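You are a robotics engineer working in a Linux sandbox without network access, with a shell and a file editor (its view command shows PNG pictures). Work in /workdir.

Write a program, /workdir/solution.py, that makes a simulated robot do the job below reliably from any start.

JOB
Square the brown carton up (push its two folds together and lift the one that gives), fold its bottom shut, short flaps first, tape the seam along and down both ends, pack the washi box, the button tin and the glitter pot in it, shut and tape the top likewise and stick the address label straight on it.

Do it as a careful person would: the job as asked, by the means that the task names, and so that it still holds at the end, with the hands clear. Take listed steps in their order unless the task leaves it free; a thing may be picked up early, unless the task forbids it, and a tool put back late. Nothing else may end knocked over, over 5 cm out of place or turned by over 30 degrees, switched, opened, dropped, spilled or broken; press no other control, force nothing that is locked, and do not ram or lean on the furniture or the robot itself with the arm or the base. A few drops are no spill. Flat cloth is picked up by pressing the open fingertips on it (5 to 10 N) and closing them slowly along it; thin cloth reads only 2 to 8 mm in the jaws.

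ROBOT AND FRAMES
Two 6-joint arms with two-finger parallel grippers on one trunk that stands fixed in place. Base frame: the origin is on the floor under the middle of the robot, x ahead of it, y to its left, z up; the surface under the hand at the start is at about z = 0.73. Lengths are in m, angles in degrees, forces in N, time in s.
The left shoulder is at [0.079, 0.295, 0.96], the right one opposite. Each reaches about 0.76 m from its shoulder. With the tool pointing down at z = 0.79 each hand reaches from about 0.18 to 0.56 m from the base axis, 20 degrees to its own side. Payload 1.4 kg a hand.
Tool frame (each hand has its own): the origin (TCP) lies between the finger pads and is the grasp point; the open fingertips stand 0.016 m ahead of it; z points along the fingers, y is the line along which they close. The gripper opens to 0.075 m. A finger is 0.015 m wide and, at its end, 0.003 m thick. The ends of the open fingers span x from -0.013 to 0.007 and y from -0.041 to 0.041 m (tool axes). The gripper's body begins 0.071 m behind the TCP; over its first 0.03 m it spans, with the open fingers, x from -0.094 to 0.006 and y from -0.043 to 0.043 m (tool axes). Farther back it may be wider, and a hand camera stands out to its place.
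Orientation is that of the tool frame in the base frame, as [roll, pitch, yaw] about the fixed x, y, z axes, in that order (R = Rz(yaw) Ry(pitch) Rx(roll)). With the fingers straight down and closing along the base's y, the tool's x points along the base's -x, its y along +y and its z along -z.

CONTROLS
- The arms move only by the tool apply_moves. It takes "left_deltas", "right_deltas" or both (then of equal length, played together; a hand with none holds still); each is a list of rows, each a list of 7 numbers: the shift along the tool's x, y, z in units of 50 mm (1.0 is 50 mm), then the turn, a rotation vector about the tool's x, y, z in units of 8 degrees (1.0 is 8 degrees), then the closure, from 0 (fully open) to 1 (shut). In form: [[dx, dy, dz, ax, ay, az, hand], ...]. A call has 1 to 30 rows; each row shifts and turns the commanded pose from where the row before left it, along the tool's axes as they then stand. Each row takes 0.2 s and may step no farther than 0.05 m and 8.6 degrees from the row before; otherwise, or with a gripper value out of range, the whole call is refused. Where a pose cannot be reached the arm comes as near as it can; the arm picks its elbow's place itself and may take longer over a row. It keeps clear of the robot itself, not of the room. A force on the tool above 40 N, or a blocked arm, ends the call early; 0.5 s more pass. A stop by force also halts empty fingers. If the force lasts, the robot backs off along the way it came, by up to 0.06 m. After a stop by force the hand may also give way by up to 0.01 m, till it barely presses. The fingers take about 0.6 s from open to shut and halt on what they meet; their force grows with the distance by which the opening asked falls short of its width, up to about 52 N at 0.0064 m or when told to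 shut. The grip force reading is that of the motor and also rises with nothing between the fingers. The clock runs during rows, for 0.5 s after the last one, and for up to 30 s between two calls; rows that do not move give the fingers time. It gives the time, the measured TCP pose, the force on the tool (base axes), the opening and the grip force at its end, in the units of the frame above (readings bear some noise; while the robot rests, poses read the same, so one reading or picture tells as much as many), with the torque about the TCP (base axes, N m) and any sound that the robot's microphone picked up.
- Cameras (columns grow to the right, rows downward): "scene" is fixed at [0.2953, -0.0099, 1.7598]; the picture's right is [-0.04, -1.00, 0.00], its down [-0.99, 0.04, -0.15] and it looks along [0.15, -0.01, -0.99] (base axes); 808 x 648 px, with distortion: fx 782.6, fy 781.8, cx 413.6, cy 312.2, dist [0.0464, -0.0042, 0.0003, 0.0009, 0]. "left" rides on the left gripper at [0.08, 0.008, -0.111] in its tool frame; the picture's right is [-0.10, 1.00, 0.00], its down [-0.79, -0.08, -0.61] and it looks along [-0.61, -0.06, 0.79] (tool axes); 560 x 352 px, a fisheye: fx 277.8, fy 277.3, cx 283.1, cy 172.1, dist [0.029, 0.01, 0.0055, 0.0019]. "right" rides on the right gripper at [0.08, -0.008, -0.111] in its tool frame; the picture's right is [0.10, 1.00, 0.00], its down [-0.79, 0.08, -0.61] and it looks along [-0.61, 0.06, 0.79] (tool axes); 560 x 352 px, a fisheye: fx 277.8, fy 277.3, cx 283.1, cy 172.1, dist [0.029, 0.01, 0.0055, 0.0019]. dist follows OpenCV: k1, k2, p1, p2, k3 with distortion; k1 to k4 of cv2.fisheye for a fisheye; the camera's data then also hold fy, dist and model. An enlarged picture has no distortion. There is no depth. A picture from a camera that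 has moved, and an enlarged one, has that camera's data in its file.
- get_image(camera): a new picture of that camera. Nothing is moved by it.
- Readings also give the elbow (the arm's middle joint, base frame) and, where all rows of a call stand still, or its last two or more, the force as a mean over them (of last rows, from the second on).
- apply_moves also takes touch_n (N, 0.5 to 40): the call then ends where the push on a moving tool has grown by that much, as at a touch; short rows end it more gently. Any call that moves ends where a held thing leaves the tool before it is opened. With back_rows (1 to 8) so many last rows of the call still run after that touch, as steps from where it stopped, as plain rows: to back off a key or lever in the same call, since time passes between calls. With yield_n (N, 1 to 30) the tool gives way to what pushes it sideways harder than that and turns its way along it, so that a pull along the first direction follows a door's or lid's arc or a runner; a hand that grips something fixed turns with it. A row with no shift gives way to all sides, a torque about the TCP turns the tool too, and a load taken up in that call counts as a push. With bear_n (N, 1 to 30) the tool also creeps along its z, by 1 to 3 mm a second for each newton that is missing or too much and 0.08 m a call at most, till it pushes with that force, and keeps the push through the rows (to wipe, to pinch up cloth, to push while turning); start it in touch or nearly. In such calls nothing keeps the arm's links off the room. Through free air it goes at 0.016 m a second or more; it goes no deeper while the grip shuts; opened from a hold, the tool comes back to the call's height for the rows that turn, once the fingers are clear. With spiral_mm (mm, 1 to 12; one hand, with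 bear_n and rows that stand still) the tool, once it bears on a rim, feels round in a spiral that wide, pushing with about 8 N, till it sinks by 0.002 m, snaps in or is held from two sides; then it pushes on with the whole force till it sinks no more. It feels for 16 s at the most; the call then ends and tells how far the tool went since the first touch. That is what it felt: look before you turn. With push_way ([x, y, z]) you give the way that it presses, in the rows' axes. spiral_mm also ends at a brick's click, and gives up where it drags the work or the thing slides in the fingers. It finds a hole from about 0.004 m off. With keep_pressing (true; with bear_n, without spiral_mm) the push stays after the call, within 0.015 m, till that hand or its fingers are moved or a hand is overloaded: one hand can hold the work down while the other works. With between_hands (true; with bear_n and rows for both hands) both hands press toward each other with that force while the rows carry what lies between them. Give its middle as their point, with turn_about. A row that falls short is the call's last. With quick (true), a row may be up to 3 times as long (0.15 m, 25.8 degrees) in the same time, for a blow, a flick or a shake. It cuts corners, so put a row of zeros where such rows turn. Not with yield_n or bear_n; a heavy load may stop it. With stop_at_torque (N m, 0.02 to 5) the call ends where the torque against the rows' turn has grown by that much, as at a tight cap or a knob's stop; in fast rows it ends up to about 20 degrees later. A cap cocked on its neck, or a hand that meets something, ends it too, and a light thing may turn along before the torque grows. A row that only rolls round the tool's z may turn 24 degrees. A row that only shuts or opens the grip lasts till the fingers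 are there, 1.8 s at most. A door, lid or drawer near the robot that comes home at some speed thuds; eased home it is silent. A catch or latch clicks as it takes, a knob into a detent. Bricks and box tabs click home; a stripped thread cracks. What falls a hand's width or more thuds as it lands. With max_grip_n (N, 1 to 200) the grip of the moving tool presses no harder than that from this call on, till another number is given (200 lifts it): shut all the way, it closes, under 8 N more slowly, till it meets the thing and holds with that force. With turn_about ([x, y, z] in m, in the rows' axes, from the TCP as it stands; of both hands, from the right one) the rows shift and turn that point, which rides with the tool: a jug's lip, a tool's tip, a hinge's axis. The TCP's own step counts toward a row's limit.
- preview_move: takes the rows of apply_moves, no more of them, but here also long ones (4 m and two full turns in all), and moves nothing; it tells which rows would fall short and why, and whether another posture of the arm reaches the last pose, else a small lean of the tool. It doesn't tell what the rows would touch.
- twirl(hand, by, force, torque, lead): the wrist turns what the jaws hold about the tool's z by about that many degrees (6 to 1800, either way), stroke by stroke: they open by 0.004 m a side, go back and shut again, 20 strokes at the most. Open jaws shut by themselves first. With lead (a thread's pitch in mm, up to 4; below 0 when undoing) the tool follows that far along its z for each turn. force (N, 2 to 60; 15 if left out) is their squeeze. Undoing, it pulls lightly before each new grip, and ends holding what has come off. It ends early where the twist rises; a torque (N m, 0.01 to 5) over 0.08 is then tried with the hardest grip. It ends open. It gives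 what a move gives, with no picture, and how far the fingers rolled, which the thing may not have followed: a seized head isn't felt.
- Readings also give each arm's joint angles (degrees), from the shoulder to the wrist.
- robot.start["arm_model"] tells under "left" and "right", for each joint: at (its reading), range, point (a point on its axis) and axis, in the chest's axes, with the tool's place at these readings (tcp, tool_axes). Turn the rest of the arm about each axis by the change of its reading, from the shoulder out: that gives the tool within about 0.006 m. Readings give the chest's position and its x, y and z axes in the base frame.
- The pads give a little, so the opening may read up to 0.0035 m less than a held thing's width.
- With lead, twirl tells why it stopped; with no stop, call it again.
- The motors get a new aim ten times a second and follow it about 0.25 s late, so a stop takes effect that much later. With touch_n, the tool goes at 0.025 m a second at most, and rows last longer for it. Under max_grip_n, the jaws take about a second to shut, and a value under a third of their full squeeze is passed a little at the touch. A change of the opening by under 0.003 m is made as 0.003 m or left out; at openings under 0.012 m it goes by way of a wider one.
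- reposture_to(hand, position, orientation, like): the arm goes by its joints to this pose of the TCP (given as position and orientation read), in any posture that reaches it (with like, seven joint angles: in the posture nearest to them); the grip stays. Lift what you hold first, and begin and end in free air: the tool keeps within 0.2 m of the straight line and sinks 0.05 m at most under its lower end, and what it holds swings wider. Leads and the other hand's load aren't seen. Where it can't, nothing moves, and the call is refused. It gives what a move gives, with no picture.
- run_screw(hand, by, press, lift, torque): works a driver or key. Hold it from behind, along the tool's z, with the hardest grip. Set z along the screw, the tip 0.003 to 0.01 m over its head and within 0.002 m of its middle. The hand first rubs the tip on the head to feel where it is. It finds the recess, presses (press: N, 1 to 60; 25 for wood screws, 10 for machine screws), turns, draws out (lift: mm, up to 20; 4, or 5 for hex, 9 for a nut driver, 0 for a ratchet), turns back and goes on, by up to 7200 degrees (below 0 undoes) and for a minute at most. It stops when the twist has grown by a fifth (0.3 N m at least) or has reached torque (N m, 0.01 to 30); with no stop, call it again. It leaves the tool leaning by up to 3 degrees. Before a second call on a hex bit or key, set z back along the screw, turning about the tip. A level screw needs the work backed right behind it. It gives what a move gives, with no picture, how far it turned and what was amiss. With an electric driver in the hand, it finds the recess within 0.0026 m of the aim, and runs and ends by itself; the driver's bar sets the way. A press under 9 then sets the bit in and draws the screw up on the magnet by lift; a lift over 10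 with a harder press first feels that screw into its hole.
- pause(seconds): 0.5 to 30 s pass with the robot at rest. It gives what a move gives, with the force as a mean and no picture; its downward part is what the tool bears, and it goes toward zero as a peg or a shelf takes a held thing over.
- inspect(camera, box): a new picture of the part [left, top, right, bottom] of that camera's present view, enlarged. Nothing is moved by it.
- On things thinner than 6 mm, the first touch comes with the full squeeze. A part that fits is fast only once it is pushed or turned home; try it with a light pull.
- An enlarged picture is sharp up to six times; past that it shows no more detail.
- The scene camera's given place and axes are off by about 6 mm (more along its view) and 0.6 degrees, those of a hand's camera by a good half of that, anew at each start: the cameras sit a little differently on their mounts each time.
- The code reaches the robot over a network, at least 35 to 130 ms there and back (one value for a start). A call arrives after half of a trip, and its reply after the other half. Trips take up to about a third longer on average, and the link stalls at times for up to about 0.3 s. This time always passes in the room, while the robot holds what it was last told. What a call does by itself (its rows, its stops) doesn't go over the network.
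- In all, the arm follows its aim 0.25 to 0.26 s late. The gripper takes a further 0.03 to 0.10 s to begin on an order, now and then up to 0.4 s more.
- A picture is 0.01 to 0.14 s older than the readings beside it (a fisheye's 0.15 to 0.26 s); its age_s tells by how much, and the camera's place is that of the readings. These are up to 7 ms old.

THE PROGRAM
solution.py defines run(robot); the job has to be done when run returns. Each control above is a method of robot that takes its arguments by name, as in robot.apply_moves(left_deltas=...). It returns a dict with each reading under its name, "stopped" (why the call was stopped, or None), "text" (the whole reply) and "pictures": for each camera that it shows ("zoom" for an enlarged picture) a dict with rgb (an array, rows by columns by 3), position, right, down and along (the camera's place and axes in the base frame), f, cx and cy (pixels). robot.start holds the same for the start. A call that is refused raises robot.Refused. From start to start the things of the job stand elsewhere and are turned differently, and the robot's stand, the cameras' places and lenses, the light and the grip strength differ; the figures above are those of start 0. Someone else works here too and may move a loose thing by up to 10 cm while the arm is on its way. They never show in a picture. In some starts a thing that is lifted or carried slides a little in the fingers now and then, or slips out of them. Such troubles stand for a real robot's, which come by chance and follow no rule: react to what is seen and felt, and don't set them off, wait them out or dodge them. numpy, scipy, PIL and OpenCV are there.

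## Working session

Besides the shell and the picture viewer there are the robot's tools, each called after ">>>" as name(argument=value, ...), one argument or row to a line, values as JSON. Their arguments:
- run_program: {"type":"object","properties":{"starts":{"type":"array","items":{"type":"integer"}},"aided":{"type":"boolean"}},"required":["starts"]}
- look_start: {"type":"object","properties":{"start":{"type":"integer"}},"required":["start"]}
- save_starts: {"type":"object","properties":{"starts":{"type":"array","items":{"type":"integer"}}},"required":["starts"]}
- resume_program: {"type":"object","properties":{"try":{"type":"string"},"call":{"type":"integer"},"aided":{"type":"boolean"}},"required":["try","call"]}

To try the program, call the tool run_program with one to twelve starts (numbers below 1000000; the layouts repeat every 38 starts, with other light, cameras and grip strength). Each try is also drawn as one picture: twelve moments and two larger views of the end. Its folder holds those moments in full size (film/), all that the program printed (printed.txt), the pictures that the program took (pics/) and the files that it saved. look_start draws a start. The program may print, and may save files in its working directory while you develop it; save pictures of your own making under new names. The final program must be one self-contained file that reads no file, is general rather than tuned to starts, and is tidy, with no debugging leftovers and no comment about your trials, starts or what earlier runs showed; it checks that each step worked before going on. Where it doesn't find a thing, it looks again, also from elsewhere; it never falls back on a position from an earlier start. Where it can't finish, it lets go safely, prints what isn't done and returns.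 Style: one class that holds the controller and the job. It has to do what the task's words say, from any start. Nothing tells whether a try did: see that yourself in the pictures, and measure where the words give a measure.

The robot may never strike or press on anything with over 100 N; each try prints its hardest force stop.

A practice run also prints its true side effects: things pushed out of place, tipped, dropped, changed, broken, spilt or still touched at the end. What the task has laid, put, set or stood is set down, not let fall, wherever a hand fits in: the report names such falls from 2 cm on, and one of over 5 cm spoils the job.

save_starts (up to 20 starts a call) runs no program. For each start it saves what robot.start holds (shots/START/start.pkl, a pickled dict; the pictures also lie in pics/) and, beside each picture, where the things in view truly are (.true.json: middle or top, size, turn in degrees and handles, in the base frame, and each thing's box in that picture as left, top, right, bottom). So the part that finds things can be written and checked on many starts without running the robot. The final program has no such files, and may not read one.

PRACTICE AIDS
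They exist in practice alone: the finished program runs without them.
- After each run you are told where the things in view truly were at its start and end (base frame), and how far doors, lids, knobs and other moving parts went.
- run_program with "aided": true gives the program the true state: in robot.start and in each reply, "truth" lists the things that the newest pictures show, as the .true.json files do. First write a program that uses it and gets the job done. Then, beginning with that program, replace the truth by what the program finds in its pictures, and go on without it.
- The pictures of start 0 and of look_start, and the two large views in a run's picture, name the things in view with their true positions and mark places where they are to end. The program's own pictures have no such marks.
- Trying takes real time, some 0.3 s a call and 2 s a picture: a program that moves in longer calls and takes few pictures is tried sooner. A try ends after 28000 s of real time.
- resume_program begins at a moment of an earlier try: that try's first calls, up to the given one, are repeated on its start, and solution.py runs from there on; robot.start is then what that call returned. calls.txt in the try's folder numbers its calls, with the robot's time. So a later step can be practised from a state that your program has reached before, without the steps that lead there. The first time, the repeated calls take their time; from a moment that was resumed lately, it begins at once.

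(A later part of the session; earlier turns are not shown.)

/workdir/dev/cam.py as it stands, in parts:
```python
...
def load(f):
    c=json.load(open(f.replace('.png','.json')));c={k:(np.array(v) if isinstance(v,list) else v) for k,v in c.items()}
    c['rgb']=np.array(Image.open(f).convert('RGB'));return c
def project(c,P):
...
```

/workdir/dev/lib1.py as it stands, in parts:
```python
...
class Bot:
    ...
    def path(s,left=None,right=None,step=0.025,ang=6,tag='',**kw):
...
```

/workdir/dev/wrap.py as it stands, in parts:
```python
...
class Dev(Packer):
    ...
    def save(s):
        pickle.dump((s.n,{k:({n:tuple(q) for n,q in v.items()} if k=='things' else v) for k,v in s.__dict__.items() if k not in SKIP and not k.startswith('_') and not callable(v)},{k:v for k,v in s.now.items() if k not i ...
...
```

View /workdir/tmp/m.png

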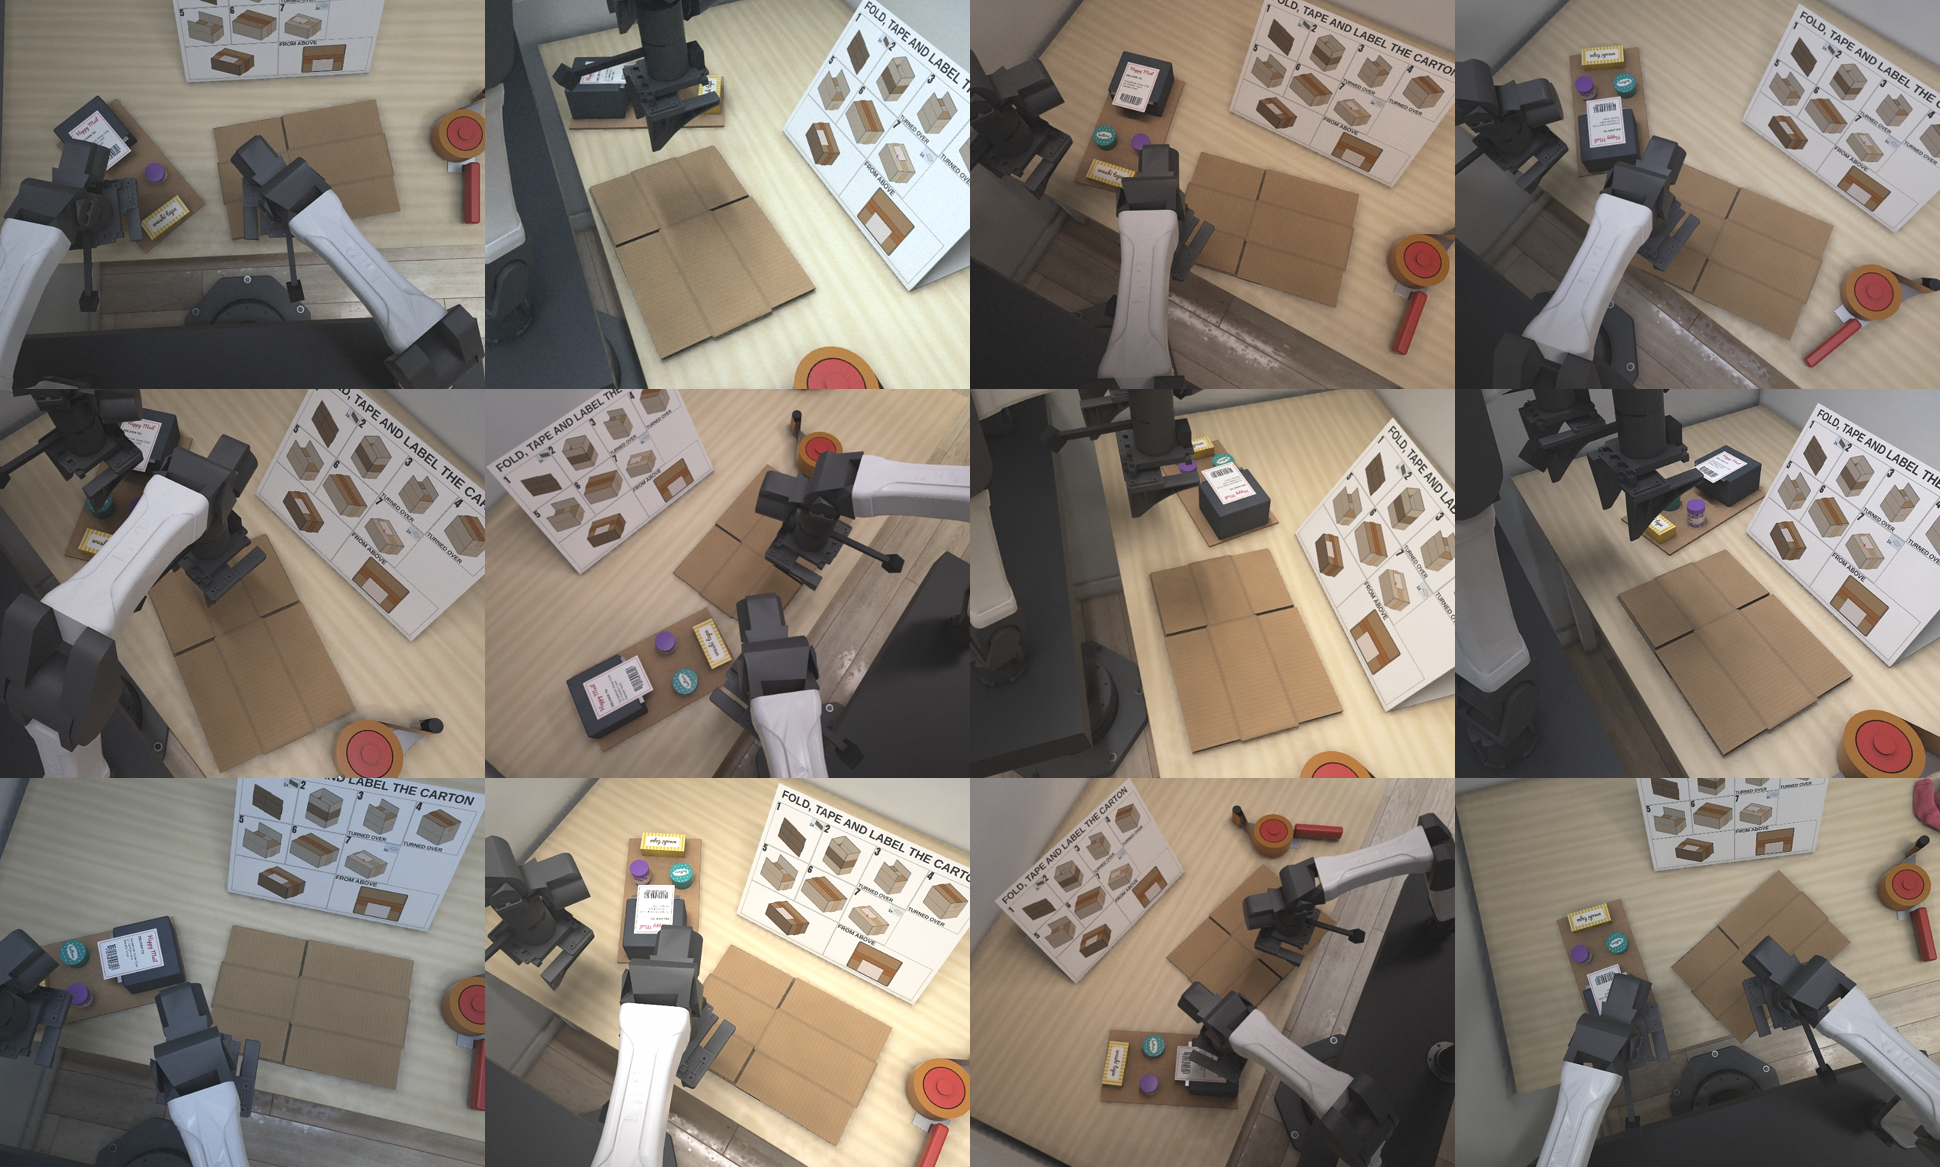

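```bash
cd /workdir && cat > tmp/t.py <<'E'
import sys,json,pickle,numpy as np
sys.path.insert(0,'dev');import cam
exec(open('src/10_geo.py').read())
np.set_printoptions(precision=2,suppress=True,linewidth=200)
for s in range(38):
    c=cam.load(f'shots/{s}/pics/000_scene.png')
    def vis(x,y,h):
        P=np.array([[x+a,y+b,z] for a in(-.085,.085) for b in(-.115,.115) for z in(0.73,h)]);u=cam.project(c,P)
        return int(((u>0)&(u<[808,648])).all(1).sum())
    st=pickle.load(open(f'shots/{s}/start.pkl','rb'))
    print(s,c['position'],c['along'],round(float(c['f'])),vis(.42,-.15,.99),vis(.42,-.34,.91),vis(.42,-.05,.99),np.array(st['chest position']) if 'chest position' in st else [k for k in st if 'chest' in k], np.array(st['left_position']),np.array(st['right_position']))
E
python3 tmp/t.py; ls runs/074*/ runs/074*/pics | head -20; cat runs/074*/pics/$(ls runs/074*/pics | grep json | head -1)
```

```text
0 [ 0.3  -0.01  1.76] [ 0.15 -0.01 -0.99] 783 8 6 8 [-0.    0.    0.96] [0.33 0.22 0.95] [ 0.33 -0.07  0.95]
1 [ 0.21 -0.72  1.47] [ 0.27  0.62 -0.74] 892 8 7 8 [ 0.   -0.    0.96] [0.35 0.19 0.95] [ 0.31 -0.13  0.95]
2 [ 0.24 -0.28  1.72] [ 0.29  0.16 -0.94] 764 8 8 8 [-0.    0.    0.96] [0.31 0.12 1.  ] [ 0.31 -0.13  0.95]
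3 [ 0.3  -0.37  1.78] [ 0.26  0.19 -0.95] 816 8 8 8 [ 0.   -0.    0.96] [0.33 0.08 0.95] [ 0.35 -0.18  0.95]
4 [ 0.28 -0.35  1.68] [ 0.27  0.23 -0.93] 778 8 8 8 [-0.    0.    0.96] [0.32 0.09 0.95] [ 0.32 -0.23  1.01]
5 [ 0.25 -0.42  1.71] [ 0.22  0.26 -0.94] 892 8 8 8 [-0.   -0.    0.96] [0.33 0.08 0.95] [ 0.36 -0.16  0.95]
6 [ 0.35 -0.29  1.75] [ 0.17  0.12 -0.98] 892 8 8 8 [-0.    0.    0.96] [0.31 0.12 0.98] [ 0.26 -0.09  1.01]
7 [0.29 0.15 1.7 ] [ 0.22 -0.3  -0.93] 749 8 8 8 [-0.   -0.    0.96] [0.27 0.05 0.99] [ 0.34 -0.21  0.95]
8 [ 0.32 -0.27  1.77] [ 0.21  0.14 -0.97] 778 8 8 8 [ 0.   -0.    0.96] [0.35 0.18 0.95] [ 0.32 -0.1   0.95]
9 [ 0.32 -0.29  1.76] [ 0.22  0.11 -0.97] 870 8 8 8 [ 0.   -0.    0.96] [0.32 0.11 0.95] [ 0.31 -0.12  0.95]
10 [ 0.32 -0.04  1.75] [ 0.2   0.   -0.98] 690 8 8 8 [ 0.   -0.    0.96] [0.31 0.25 0.95] [ 0.33 -0.07  0.95]
11 [ 0.21 -0.93  1.68] [ 0.18  0.69 -0.7 ] 892 8 8 8 [-0.   -0.    0.96] [0.31 0.13 0.98] [ 0.31 -0.11  0.95]
12 [ 0.27 -0.72  1.53] [ 0.16  0.58 -0.8 ] 820 8 8 8 [-0.    0.    0.96] [0.26 0.09 0.99] [ 0.3  -0.14  1.01]
13 [ 0.09 -0.75  1.37] [ 0.4   0.64 -0.65] 857 8 8 8 [-0.    0.    0.96] [0.32 0.1  0.95] [ 0.3  -0.14  0.97]
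14 [0.43 0.11 1.69] [ 0.13 -0.25 -0.96] 728 8 8 8 [0.   0.   0.96] [0.26 0.07 0.99] [ 0.34 -0.2   0.95]
15 [ 0.11 -0.66  1.42] [ 0.37  0.59 -0.72] 782 8 8 8 [0.   0.   0.96] [0.26 0.07 0.99] [ 0.29 -0.17  1.03]
16 [ 0.18 -0.35  1.68] [ 0.26  0.24 -0.93] 821 8 8 8 [ 0.   -0.    0.96] [0.29 0.16 1.02] [ 0.32 -0.11  0.95]
17 [0.25 0.18 1.7 ] [ 0.13 -0.31 -0.94] 706 8 8 8 [-0.   -0.    0.96] [0.31 0.12 0.95] [ 0.36 -0.17  0.95]
18 [ 0.32 -0.19  1.76] [ 0.21  0.12 -0.97] 874 8 6 8 [0.   0.   0.96] [0.35 0.18 0.95] [ 0.26 -0.07  1.  ]
19 [ 0.31 -0.2   1.78] [ 0.25  0.05 -0.97] 892 8 8 8 [-0.   -0.    0.96] [0.31 0.13 1.01] [ 0.3  -0.14  0.99]
20 [ 0.26 -0.2   1.78] [ 0.18  0.09 -0.98] 882 8 8 8 [ 0.   -0.    0.96] [0.26 0.1  1.02] [ 0.3  -0.15  0.99]
21 [0.19 0.07 1.73] [ 0.21 -0.28 -0.94] 773 8 8 8 [0.   0.   0.96] [0.27 0.05 0.95] [ 0.31 -0.24  1.  ]
22 [ 0.29 -0.2   1.7 ] [ 0.28  0.15 -0.95] 844 8 6 8 [ 0.   -0.    0.96] [0.31 0.12 0.99] [ 0.27 -0.07  0.98]
23 [ 0.21 -0.32  1.71] [ 0.33  0.19 -0.93] 840 8 8 8 [-0.    0.    0.96] [0.32 0.11 0.95] [ 0.29 -0.17  1.  ]
24 [ 0.11 -0.69  1.45] [ 0.37  0.55 -0.75] 817 8 8 8 [0.   0.   0.96] [0.26 0.09 1.  ] [ 0.3  -0.14  1.  ]
25 [ 0.31 -0.29  1.74] [ 0.19  0.23 -0.95] 892 8 6 8 [-0.   -0.    0.96] [0.34 0.21 0.98] [ 0.31 -0.12  0.98]
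26 [0.33 0.28 1.8 ] [ 0.13 -0.24 -0.96] 822 8 7 8 [-0.   -0.    0.96] [0.22 0.5  0.95] [ 0.27 -0.05  0.95]
27 [ 0.3  -0.22  1.75] [ 0.25  0.04 -0.97] 892 8 8 8 [ 0.   -0.    0.96] [0.25 0.1  1.01] [ 0.3  -0.14  0.99]
28 [ 0.3  -0.26  1.72] [ 0.26  0.11 -0.96] 892 8 8 8 [-0.   -0.    0.96] [0.26 0.08 1.  ] [ 0.3  -0.14  1.01]
29 [ 0.19 -0.62  1.54] [ 0.28  0.55 -0.78] 858 8 7 8 [-0.   -0.    0.96] [0.31 0.12 0.95] [ 0.32 -0.1   0.95]
30 [0.32 0.41 2.01] [ 0.15 -0.32 -0.94] 892 8 8 8 [0.   0.   0.96] [0.35 0.19 0.95] [ 0.33 -0.07  0.95]
31 [ 0.43 -0.38  1.73] [ 0.14  0.21 -0.97] 809 8 7 8 [-0.   -0.    0.96] [0.31 0.14 0.99] [ 0.31 -0.13  0.95]
32 [ 0.06 -1.01  1.61] [ 0.31  0.69 -0.65] 892 8 8 8 [-0.   -0.    0.96] [0.31 0.13 0.95] [ 0.26 -0.07  0.98]
33 [ 0.34 -0.03  1.76] [ 0.14 -0.01 -0.99] 743 8 8 8 [-0.    0.    0.96] [0.33 0.22 0.95] [ 0.25 -0.11  1.02]
34 [ 0.37 -0.09  1.76] [ 0.13 -0.05 -0.99] 722 8 8 8 [0.   0.   0.96] [0.32 0.09 0.95] [ 0.32 -0.23  1.  ]
35 [0.34 0.   1.76] [ 0.14 -0.04 -0.99] 686 8 8 8 [-0.   -0.    0.96] [0.31 0.14 0.99] [ 0.3  -0.14  0.99]
36 [0.15 0.22 1.69] [ 0.3  -0.3  -0.91] 786 8 8 8 [-0.   -0.    0.96] [0.31 0.24 0.95] [ 0.32 -0.09  0.95]
37 [-0.04 -0.68  1.84] [ 0.35  0.51 -0.79] 892 8 8 8 [-0.   -0.    0.96] [0.36 0.25 0.95] [ 0.27 -0.04  0.95]
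runs/074_start22/:
calls.txt
film
film.png
log.txt
pics
printed.txt
solution.py
state.pkl

runs/074_start22/pics:
544_left.json
544_left.png
550_zoom.json
550_zoom.png
552_zoom.json
552_zoom.png
554_zoom.json
554_zoom.png
556_zoom.json
{"position": [0.4646, 0.172, 0.8565], "right": [-0.0428, 0.0845, -0.9955], "down": [-0.3963, 0.9132, 0.0945], "along": [0.9171, 0.3985, -0.0056], "f": 277.8, "cx": 283.1, "cy": 172.1, "fy": 277.3, "dist": [0.029, 0.01, 0.0055, 0.0019], "model": "fisheye", "age_s": 0.188}
```

```bash
cd /workdir && sed -n '/^def run(robot)/,$p' runs/072_*/solution.py; cat runs/072_*/printed.txt | tail -5; dev/lg 30 230 072; python3 tmp/lab.py; grep -l -i "force" runs/*/calls.txt | head -3; grep -h -i "stop\|limit\|block" runs/*/log.txt | cut -c1-220 | head -12
```

```text
def run(robot):
    b=Dev(robot,71,456);b.watch=False
    c=np.array([0.765,0.175,0.811]);n=-turn(Z,-105)@Y
    A=axes_from(-n,np.cross(n,Z)*-1)
    b.log(A)
    b.closure['left']=0.5
    b.swing(left=tip(c+0.2*n+0.12*Z,A))
    b.move(left=tip(c+0.085*n,A));b.trim('left');b.trim('left')
    b.swing(right=tip([0.5,-0.2,0.98],leaning("right",20,40)));b.peek('right',c+0.04*n,np.array([0.6,-0.1,0.91]))
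    b.move(0.008,left=tip(c+0.04*n,A));b.label_log();b.robot.inspect(camera='right',box=[200,110,360,240])
    b.grip(left=SHUT);b.label_log();b.robot.inspect(camera='right',box=[200,110,360,240])
    for k in range(3):
        b.shift(0.006,left=0.025*n+0.012*Z);b.label_log();b.robot.inspect(camera='right',box=[180,90,380,260])
    b.shift(0.01,left=0.05*n+0.02*Z);b.label_log();b.wait(1);b.pic('right');b.pic('left')
runs/072_start22
457 882 run:sw l [573 226 923] e [1 0 -8] [2 2 0] F [1 0 3] o 38 m 5 
458 884 run:mo l [681 194 819] e [-2 -3 8] [1 -1 -1] F [-2 0 3] o 38 m 11 
459 884 run:tr l [684 196 813] e [1 -1 2] [0 0 0] F [-3 0 4] o 38 m 11 
460 885 run:tr l [684 196 810] e [1 -1 -1] [0 0 0] F [-4 0 4] o 38 m 11 
461 888 run:sw r [496 -198 974] e [-4 2 -6] [-1 1 2] F [4 1 1] o 75 m 61 
 peek 14.222539703206971 [0.657 0.018 0.868]
462 892 peek:sw r [668 29 856] e [-3 4 -9] [1 2 1] F [-4 -4 3] o 75 m 24 
463 pause 0.5
464 get_image right
465 inspect right [180, 110, 380, 240]
466 895 run:mo l [727 185 812] e [1 -1 1] [0 0 0] F [-6 0 4] o 38 m 21 
 LABEL {'centre': [0.765, 0.175, 0.811], 'size': [0.076, 0.114, 0.0], 'yaw': -105.0, 'tilt': 0, 'foot_top_z': [0.81, 0.812]} ['label feeder'] [0.696, 0.193, 0.733]
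467 inspect right [200, 110, 360, 240]
468 896 run:gr l [728 184 816] e [2 -1 5] [-1 -1 0] F [2 0 2] o 0 m 21 
 LABEL {'centre': [0.766, 0.174, 0.811], 'size': [0.076, 0.114, 0.0], 'yaw': -105.0, 'tilt': 1, 'foot_top_z': [0.811, 0.812]} ['label feeder'] [0.696, 0.193, 0.733]
469 inspect right [200, 110, 360, 240]
470 897 run:sh l [704 193 818] e [2 1 -5] [-1 0 1] F [4 -2 -3] o 0 m 16 
 LABEL {'centre': [0.74, 0.181, 0.821], 'size': [0.076, 0.114, 0.0], 'yaw': -104.0, 'tilt': 27, 'foot_top_z': [0.809, 0.833]} ['label feeder'] [0.687, 0.195, 0.733]
471 inspect right [180, 90, 380, 260]
472 899 run:sh l [680 199 821] e [2 1 -14] [0 2 1] F [6 -1 -4] o 0 m 12 
 LABEL {'centre': [0.718, 0.186, 0.814], 'size': [0.076, 0.114, 0.0], 'yaw': -104.0, 'tilt': 3, 'foot_top_z': [0.811, 0.817]} ['label feeder'] [0.687, 0.195, 0.733]
473 inspect right [180, 90, 380, 260]
474 901 run:sh l [656 205 834] e [2 0 -13] [0 2 1] F [4 -1 -4] o 0 m 8 
 LABEL {'centre': [0.693, 0.192, 0.82], 'size': [0.076, 0.114, 0.0], 'yaw': -104.0, 'tilt': 12, 'foot_top_z': [0.811, 0.829]} ['label feeder'] [0.687, 0.195, 0.733]
475 inspect right [180, 90, 380, 260]
476 902 run:sh l [608 219 854] e [2 1 -13] [-1 2 1] F [3 -1 -4] o 0 m 4 
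 LABEL {'centre': [0.641, 0.206, 0.832], 'size': [0.076, 0.114, 0.0], 'yaw': -104.0, 'tilt': 22, 'foot_top_z': [0.813, 0.851]} ['label feeder'] [0.687, 0.195, 0.733]
477 pause 1
478 get_image right
479 get_image left
0 [0.55 0.28] -52.0 l:(0,10,0,-1,18) r:(0,0,0,-1,19) front [10]
1 [0.32 0.23] 68.0 l:(-60,60,24,-1,6) r:(-40,0,0,-1,7) front [60]
2 [0.65 0.14] -77.0 l:(0,10,0,-1,27) r:(0,0,0,-1,15) front [0]
3 [0.54 0.09] 135.0 l:(50,20,0,1,11) r:- front []
4 [0.47 0.08] 81.0 l:- r:(-70,20,0,-1,7) front [90]
5 [0.47 0.19] -53.0 l:(0,10,0,-1,8) r:(0,10,0,-1,10) front [10]
6 [0.48 0.27] 4.0 l:(-30,20,0,-1,7) r:(0,0,0,1,19) front [70]
7 [0.54 0.17] -25.0 l:(-20,10,0,-1,7) r:(0,0,0,-1,11) front []
8 [0.6  0.19] -101.0 l:(0,20,0,-1,14) r:(0,0,0,-1,11) front [20]
9 [0.63 0.12] -110.0 l:(0,20,0,-1,23) r:(0,0,0,-1,12) front [10]
10 [0.57 0.35] 5.0 l:(-30,10,0,-1,7) r:- front []
11 [0.38 0.28] 38.0 l:(-70,20,8,-1,11) r:(-10,0,0,1,8) front [70]
12 [0.51 0.05] -170.0 l:(0,10,0,1,11) r:(60,20,0,1,10) front [0]
13 [0.63 0.15] -67.0 l:(0,0,0,-1,9) r:(0,0,0,-1,11) front [0]
14 [0.64 0.14] -76.0 l:(0,10,0,-1,26) r:(0,0,0,-1,14) front [0]
15 [0.66 0.14] -78.0 l:(0,10,0,-1,26) r:(0,0,0,-1,18) front [0]
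16 [0.55 0.18] -97.0 l:(0,20,0,-1,9) r:(0,0,0,-1,16) front [20]
17 [0.5 0.2] -70.0 l:(0,10,0,-1,12) r:(0,0,0,1,16) front [10]
18 [0.55 0.12] -159.0 l:(0,0,0,1,8) r:(70,0,0,1,13) front [0]
19 [0.54 0.08] -154.0 l:(0,10,0,-1,9) r:(50,0,0,1,9) front [10]
20 [0.47 0.11] -170.0 l:(0,10,0,1,8) r:(70,0,0,1,6) front [10]
21 [0.33 0.07] 113.0 l:(60,20,0,1,8) r:(-90,0,8,-1,6) front [60]
22 [0.76 0.18] -105.0 l:(0,0,0,-1,9) r:- front [0]
23 [0.57 0.07] 120.0 l:(70,20,0,1,8) r:- front []
24 [0.5  0.16] 60.0 l:- r:(-60,0,0,-1,19) front [90]
25 [0.57 0.16] -131.0 l:(0,10,0,1,10) r:(50,0,0,1,22) front [10]
26 [0.56 0.2 ] 172.0 l:(30,10,0,1,7) r:- front []
27 [0.52 0.07] 110.0 l:(80,20,0,1,6) r:- front []
28 [0.46 0.16] 74.0 l:- r:(-70,0,0,-1,16) front [90]
29 [0.47 0.12] -165.0 l:(0,10,0,1,9) r:(70,0,0,1,11) front [10]
30 [0.44 0.22] 111.0 l:(90,0,8,1,6) r:- front [70]
31 [0.51 0.06] -175.0 l:(0,10,0,1,8) r:(70,0,0,1,7) front [10]
32 [0.58 0.12] -165.0 l:(0,10,0,1,9) r:(80,0,0,1,9) front [0]
33 [0.5  0.18] 120.0 l:(70,30,0,1,8) r:- front [90]
34 [0.41 0.15] 90.0 l:(90,0,16,1,7) r:(-70,20,0,-1,7) front [80]
35 [0.47 0.19] 94.0 l:(90,50,24,1,7) r:(-90,40,0,-1,8) front [80]
36 [0.54 0.2 ] -92.0 l:(0,20,0,-1,10) r:(0,0,0,-1,21) front [20]
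37 [0.49 0.37] -12.0 l:(0,20,0,-1,9) r:(0,0,0,1,10) front [20]
 11 16.8  r  [ 448 -385  746] e [0 0 0] [0 0 0] F [-3  1  2] o 0.0 q [-23, 44, 105, 19, 62, -12] stopped in row 3 (right hand): the force on the tool passed its limit at 40 N (the readings are from after the stop); the c
 12 18.8  r  [ 446 -357  750] e [-2 -6 -3] [-2  0  1] F [-1 -2  1] o 0.0 q [-20, 43, 105, 19, 58, -10]  stops so far:1, the hardest at 40 N
 13 19.9  r  [ 447 -355  758] e [-2 -5 -7] [-2  0  1] F [ 1 -1 -3] o 0.0 q [-20, 42, 106, 20, 58, -10]  stops so far:1, the hardest at 40 N
 14 21.3  r  [ 447 -351  774] e [-2 -4 -7] [-1  0  1] F [ 1 -2 -4] o 0.0 q [-20, 40, 105, 23, 58, -10]  stops so far:1, the hardest at 40 N
 15 22.8  r  [ 448 -347  799] e [-2 -4 -7] [-1  0  1] F [ 0 -1 -2] o 0.0 q [-19, 36, 105, 26, 58, -9]  stops so far:1, the hardest at 40 N
 17 25.1  r  [ 449 -326  831] e [-1 -2 -5] [-1  0  1] F [ 1 -1 -2] o 0.0 q [-16, 31, 105, 30, 58, -6]  stops so far:1, the hardest at 40 N
 18 27.6  r  [ 451 -287  862] e [-1 -1 -5] [0 0 1] F [ 2 -2 -2] o 0.0 q [-11, 26, 106, 31, 59, 0]  stops so far:1, the hardest at 40 N
 20 30.3  r  [ 448 -240  878] e [-5  0 -5] [0 1 1] F [ 2 -2 -2] o 0.0 q [-4, 22, 106, 31, 61, 8]  stops so far:1, the hardest at 40 N
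 21 32.5  r  [ 450 -204  879] e [-4  0 -6] [-1  1  1] F [ 4 -1  0] o 0.0 q [2, 22, 107, 28, 64, 14]  stops so far:1, the hardest at 40 N
 22 34.0  r  [ 451 -180  878] e [-4  0 -3] [-1  1  1] F [0 0 1] o 0.0 q [6, 22, 108, 25, 65, 17]  stops so far:1, the hardest at 40 N
 24 37.9  r  [ 451 -337  902] e [ 1 -1 -4] [-1  0  0] F [-4  3  0] o 0.0 q [-18, 25, 96, 45, 58, -6]  stops so far:1, the hardest at 40 N
  3 8.8 touch l  [462  81 749] e [0 0 0] [0 0 0] F [-3  3  1] o 0.0 q [27, 43, 103, 7, 92, 26] stopped in row 9 (left hand): the force on the tool changed by as much as was asked; the commanded pose now lies on the row's
```

```bash
cd /workdir && python3 - <<'E'
from PIL import Image
a=Image.open('shots/23/pics/000_scene.png').convert('RGB').crop((400,0,808,380)).resize((1020,950),Image.LANCZOS)
b=Image.open('shots/0/pics/000_right.png').convert('RGB');c=Image.open('shots/0/pics/000_left.png').convert('RGB')
W=Image.new('RGB',(1580,950));W.paste(a,(0,0));W.paste(b,(1020,0));W.paste(c,(1020,360));W.save('tmp/m.png')
E
```

```text
(no output)
```

View /workdir/tmp/m.png

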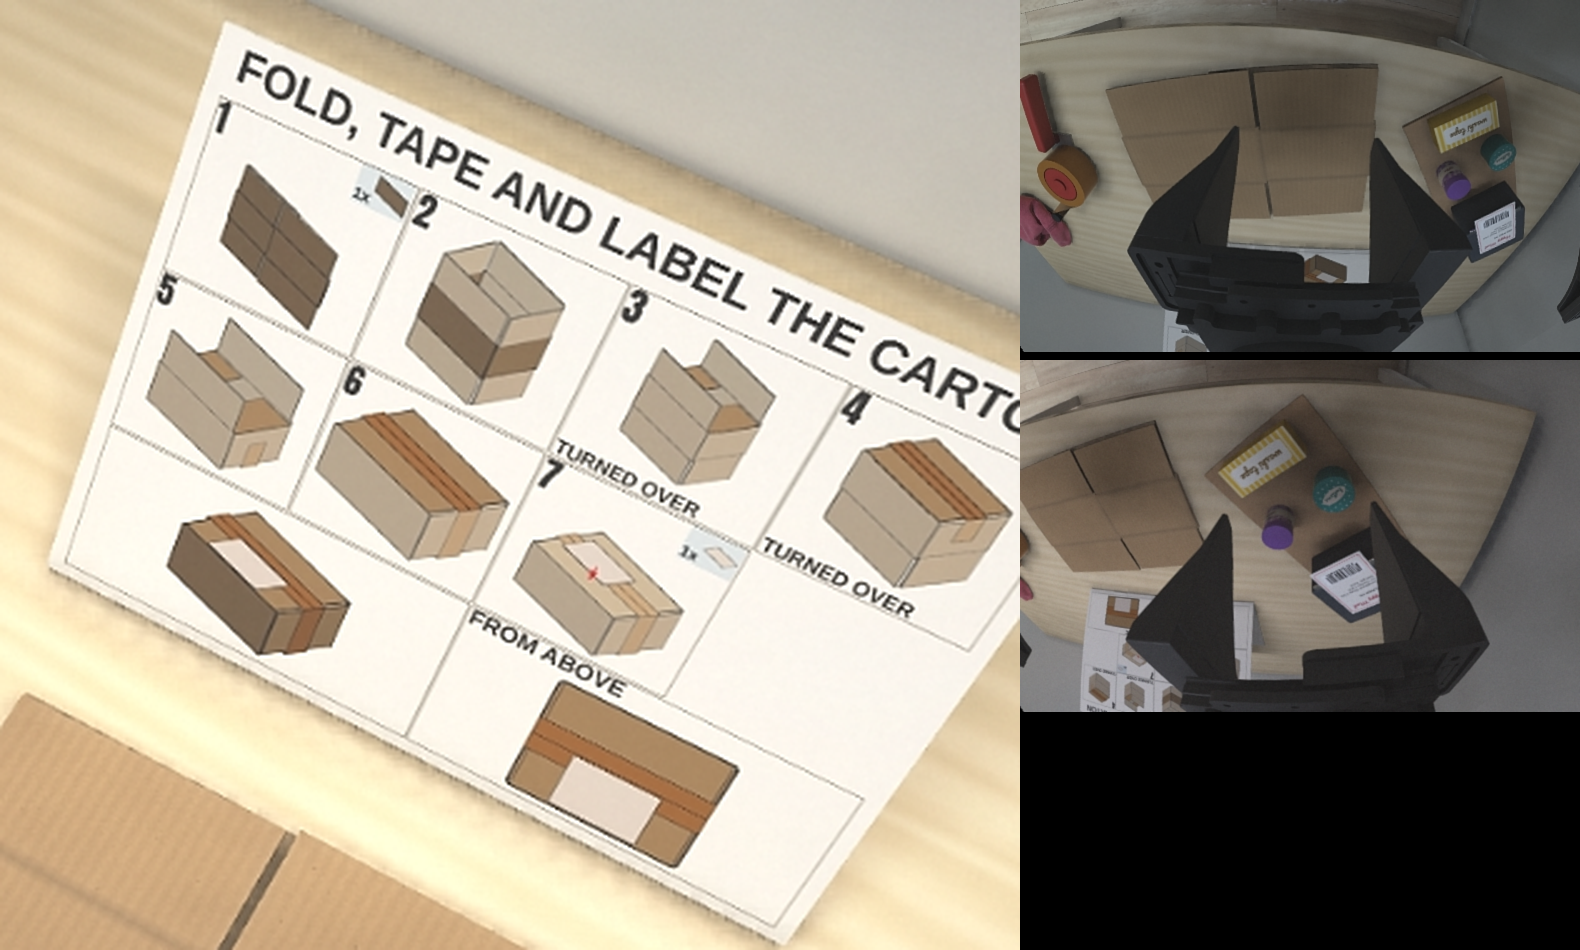

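```bash
cd /workdir && grep -h -o "stopped in row.*" runs/*/log.txt | sed 's/row [0-9]*/row N/' | cut -c1-420 | sort | uniq -c | sort -rn | head -8; grep -h -o "hand out of reach.*" runs/*/log.txt | cut -c1-400 | head -2; cat dev/caps.py; python3 - <<'E'
import json
for t in json.load(open('/workdir/shots/0/pics/000_scene.true.json'))['things']: print(t)
E
```

```text
      2 stopped in row N (right hand): the force on the tool passed its limit at 60 N (the readings are from after the stop); the commanded pose is now the measured one stops so far:1, the hardest at 60 N stopped in row 7 (righ:the force on the tool passed its limit at 60 N (the readings
      2 stopped in row N (right hand): the force on the tool passed its limit at 45 N (the readings are from after the stop); the commanded pose is now the measured one stops so far:1, the hardest at 45 N stopped in row 3:the force on the tool passed its limit at 45 N (the readings are from after the stop); the commanded pose is now the measured one
      2 stopped in row N (right hand): the force on the tool changed by as much as was asked; the commanded pose now lies on the row's line, as far along as the tool got stopped in row 1:the force on the tool changed by as much as was asked; the commanded pose now lies on the row's line, as far along as the tool got
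      2 stopped in row N (left hand): the force on the tool passed its limit at 43 N (the readings are from after the stop); the commanded pose is now the measured one stops so far:1, the hardest at 43 N stopped in row 9 (left:the force on the tool passed its limit at 43 N (the readings
      2 stopped in row N (left hand): the force on the tool passed its limit at 43 N (the readings are from after the stop); the commanded pose is now the measured one stops so far:1, the hardest at 43 N stopped in row 8 (left:the force on the tool passed its limit at 43 N (the readings
      2 stopped in row N (left hand): the force on the tool passed its limit at 42 N (the readings are from after the stop); the commanded pose is now the measured one stops so far:2, the hardest at 45 N stopped in row 7:the force on the tool passed its limit at 42 N (the readings are from after the stop); the commanded pose is now the measured one
      2 stopped in row N (left hand): the force on the tool passed its limit at 42 N (the readings are from after the stop); the commanded pose is now the measured one stops so far:1, the hardest at 42 N stopped in row 16 (lef:the force on the tool passed its limit at 42 N (the readings
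      2 stopped in row N (left hand): the force on the tool passed its limit at 40 N (the readings are from after the stop); the commanded pose is now the measured one stops so far:2, the hardest at 60 N stopped in row 8 (left:the force on the tool passed its limit at 40 N (the readings
hand out of reach, approached as far as the arm can:row 22 (row 22: joint 6 at its end (1 is at the shoulder); short by 0.004 m and 6.0 degrees)
hand out of reach, approached as far as the arm can:row 15 (row 15: joint 4 at its end (1 is at the shoulder); short by 0.017 m and 2.0 degrees)
import glob
exec(open('/workdir/src/10_geo.py').read())
np.set_printoptions(precision=3,suppress=True,linewidth=200)
def seg(a,b,r,n=8): return [(a+(b-a)*k/n,r) for k in range(n+1)]
def hand_pts(p,R,g=1):
    w=0.0375*(1-g);S=[]
    for m in(1,-1):
        t=np.array([0,m*(w+0.002),0.012])
        S+=seg(t,np.array([0,m*(w+0.012),-0.06]),0.008,4)+seg(t,np.array([-0.086,m*(w+0.012),-0.064]),0.008,6)
        S+=seg(np.array([-0.008,m*0.03,-0.085]),np.array([-0.08,m*0.03,-0.085]),0.016,3)
    S+=seg(np.array([-0.044,0,-0.1]),np.array([-0.044,0,-0.166]),0.04,2)+seg(np.array([0,0,-0.125]),np.array([0.07,0,-0.12]),0.008,4)+[(np.array([0.088,0,-0.12]),0.02)]
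    return [(p+R@c,r) for c,r in S]
def arm_pts(h,p,R,g=1):
    q=np.radians(joints(h,p,R)[0]);m=1 if h=='right' else -1;A=turn(Z,np.degrees(m*q[0]));S=np.array([0.06,-0.3*m,0.96])
    j2=S+A@[0.02,0,0];el=j2+A@[0.264*np.sin(q[1]),0,0.264*np.cos(q[1])];e=q[1]+q[2]-0.24018
    j4=el+A@[0.25224*np.sin(e),0,0.25224*np.cos(e)];j5=p-0.1664*R[:,2]-0.044*R[:,0]
    return seg(j2,el,0.045)+seg(el,j4,0.042)+seg(j4,j5,0.042,2)+hand_pts(p,R,g)
def grasp_R(beta,rev): return turn(Y,-beta)@(turn(Z,180) if rev else np.eye(3))@DOWN
def gun_tool(roller,s,phi,beta=20,rev=1,ug=0.035,tilt=0):
    u=-cos(phi)*Z-sin(phi)*s;v=-cos(phi)*s+sin(phi)*Z;G=turn(s,tilt)@np.column_stack([u,v,np.cross(u,v)])
    return roller+G@(np.array([ug,0,0])-ROLLER),G@grasp_R(beta,rev)
def gun_pts(p,R,beta=20,rev=1,ug=0.035):
    G=R@grasp_R(beta,rev).T;o=p-G@[ug,0,0]
    S=seg(np.array([-0.05,0,0]),np.array([0.06,0,0]),0.02,5)+[(np.array([0.126+0.03*np.cos(k),0.027+0.03*np.sin(k),0]),0.03) for k in np.arange(8)*np.pi/4]+seg(np.array([0.17,0,0]),ROLLER,0.024,3)
    return [(o+G@c,r) for c,r in S]
def gap(A,B):
    a=np.array([c for c,r in A]);b=np.array([c for c,r in B])
    return (np.linalg.norm(a[:,None]-b[None],axis=2)-np.array([r for c,r in A])[:,None]-np.array([r for c,r in B])[None]).min()
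def lean(h,phi,t,cam,yaw=0):
    C=turn(Z,yaw);n=C@Y*(1 if h=='right' else -1);m=C@turn(Y,phi)@X
    return axes_from(cos(t)*n+sin(t)*m,cam*(sin(t)*n-cos(t)*m))
{'name': 'brown carton', 'centre': [0.472, -0.069, 0.732], 'size': [0.22, 0.096, 0.004], 'yaw': -83.0, 'tilt': 0, 'foot_top_z': [0.73, 0.733]}
{'name': 'washi box', 'centre': [0.386, 0.161, 0.75], 'size': [0.1, 0.046, 0.028], 'yaw': -55.0, 'tilt': 0, 'foot_top_z': [0.736, 0.764], 'box': [235, 325, 318, 400]}
{'name': 'brown carton inside', 'top': [0.43, -0.075, 0.813], 'size': [0.208, 0.148], 'yaw': -83.0}
{'name': 'button tin', 'centre': [0.426, 0.249, 0.752], 'size': [0.052, 0.052, 0.032], 'yaw': -42.0, 'tilt': 0, 'foot_top_z': [0.736, 0.768], 'box': [201, 349, 211, 355]}
{'name': 'glitter pot', 'centre': [0.481, 0.178, 0.761], 'size': [0.042, 0.042, 0.05], 'yaw': -52.0, 'tilt': 0, 'foot_top_z': [0.736, 0.786], 'box': [241, 271, 279, 308]}
{'name': 'address label', 'centre': [0.546, 0.285, 0.811], 'size': [0.076, 0.114, 0.0], 'yaw': -52.0, 'tilt': 0, 'foot_top_z': [0.81, 0.812], 'box': [114, 183, 219, 284]}
{'name': 'brown carton left bottom flap', 'centre': [0.384, -0.05, 0.738], 'handles': [[0.355, -0.08, 0.739]], 'moves': 'turns', 'axis': [0.13, -0.99, 0.03], 'pivot': [0.424, -0.045, 0.738], 'now': 0.0, 'shut_open': [90.0, 0.0], 'box': [376, 332, 433, 397]}
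{'name': 'brown carton front bottom flap', 'centre': [0.384, -0.081, 0.732], 'handles': [[0.348, -0.049, 0.732]], 'moves': 'turns', 'axis': [-0.13, 0.99, 0.0], 'pivot': [0.424, -0.076, 0.732], 'now': 0.0, 'shut_open': [90.0, 0.0], 'box': [386, 389, 446, 401]}
{'name': 'brown carton left wall', 'centre': [0.468, -0.04, 0.738], 'moves': 'turns', 'axis': [-0.99, -0.13, 0.0], 'pivot': [0.478, -0.119, 0.739], 'now': 2.0, 'shut_open': [90.0, 0.0], 'box': [361, 252, 483, 339]}
{'name': 'card mat', 'centre': [0.489, 0.241, 0.733], 'size': [0.17, 0.32, 0.006], 'yaw': -52.0, 'tilt': 0, 'foot_top_z': [0.73, 0.736], 'box': [93, 163, 342, 423]}
{'name': 'brown carton back bottom flap', 'centre': [0.404, -0.239, 0.741], 'handles': [[0.377, -0.279, 0.741]], 'moves': 'turns', 'axis': [0.13, -0.99, 0.0], 'pivot': [0.445, -0.234, 0.741], 'now': 0.0, 'shut_open': [90.0, 0.0], 'box': [550, 292, 667, 366]}
{'name': 'brown carton back wall', 'centre': [0.492, -0.228, 0.741], 'moves': 'turns', 'axis': [-0.99, -0.13, 0.0], 'pivot': [0.506, -0.337, 0.739], 'now': 178.0, 'shut_open': [90.0, 0.0], 'box': [478, 221, 657, 310]}
{'name': 'label feeder', 'centre': [0.566, 0.301, 0.773], 'size': [0.12, 0.118, 0.075], 'yaw': -52.0, 'tilt': 0, 'foot_top_z': [0.736, 0.811], 'box': [88, 159, 229, 247]}
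{'name': 'brown carton left top flap', 'centre': [0.553, -0.029, 0.738], 'handles': [[0.585, -0.025, 0.738]], 'moves': 'turns', 'axis': [-0.13, 0.99, -0.03], 'pivot': [0.512, -0.034, 0.738], 'now': 0.0, 'shut_open': [90.0, 0.0], 'box': [355, 196, 477, 273]}
{'name': 'brown carton front top flap', 'centre': [0.56, -0.058, 0.732], 'handles': [[0.592, -0.054, 0.732]], 'moves': 'turns', 'axis': [0.13, -0.99, 0.0], 'pivot': [0.52, -0.063, 0.732], 'now': 0.0, 'shut_open': [90.0, 0.0], 'box': [355, 194, 482, 251]}
{'name': 'brown carton back top flap', 'centre': [0.581, -0.217, 0.741], 'handles': [[0.613, -0.213, 0.741]], 'moves': 'turns', 'axis': [-0.13, 0.99, 0.0], 'pivot': [0.54, -0.222, 0.741], 'now': 0.0, 'shut_open': [90.0, 0.0], 'box': [471, 165, 638, 249]}
```

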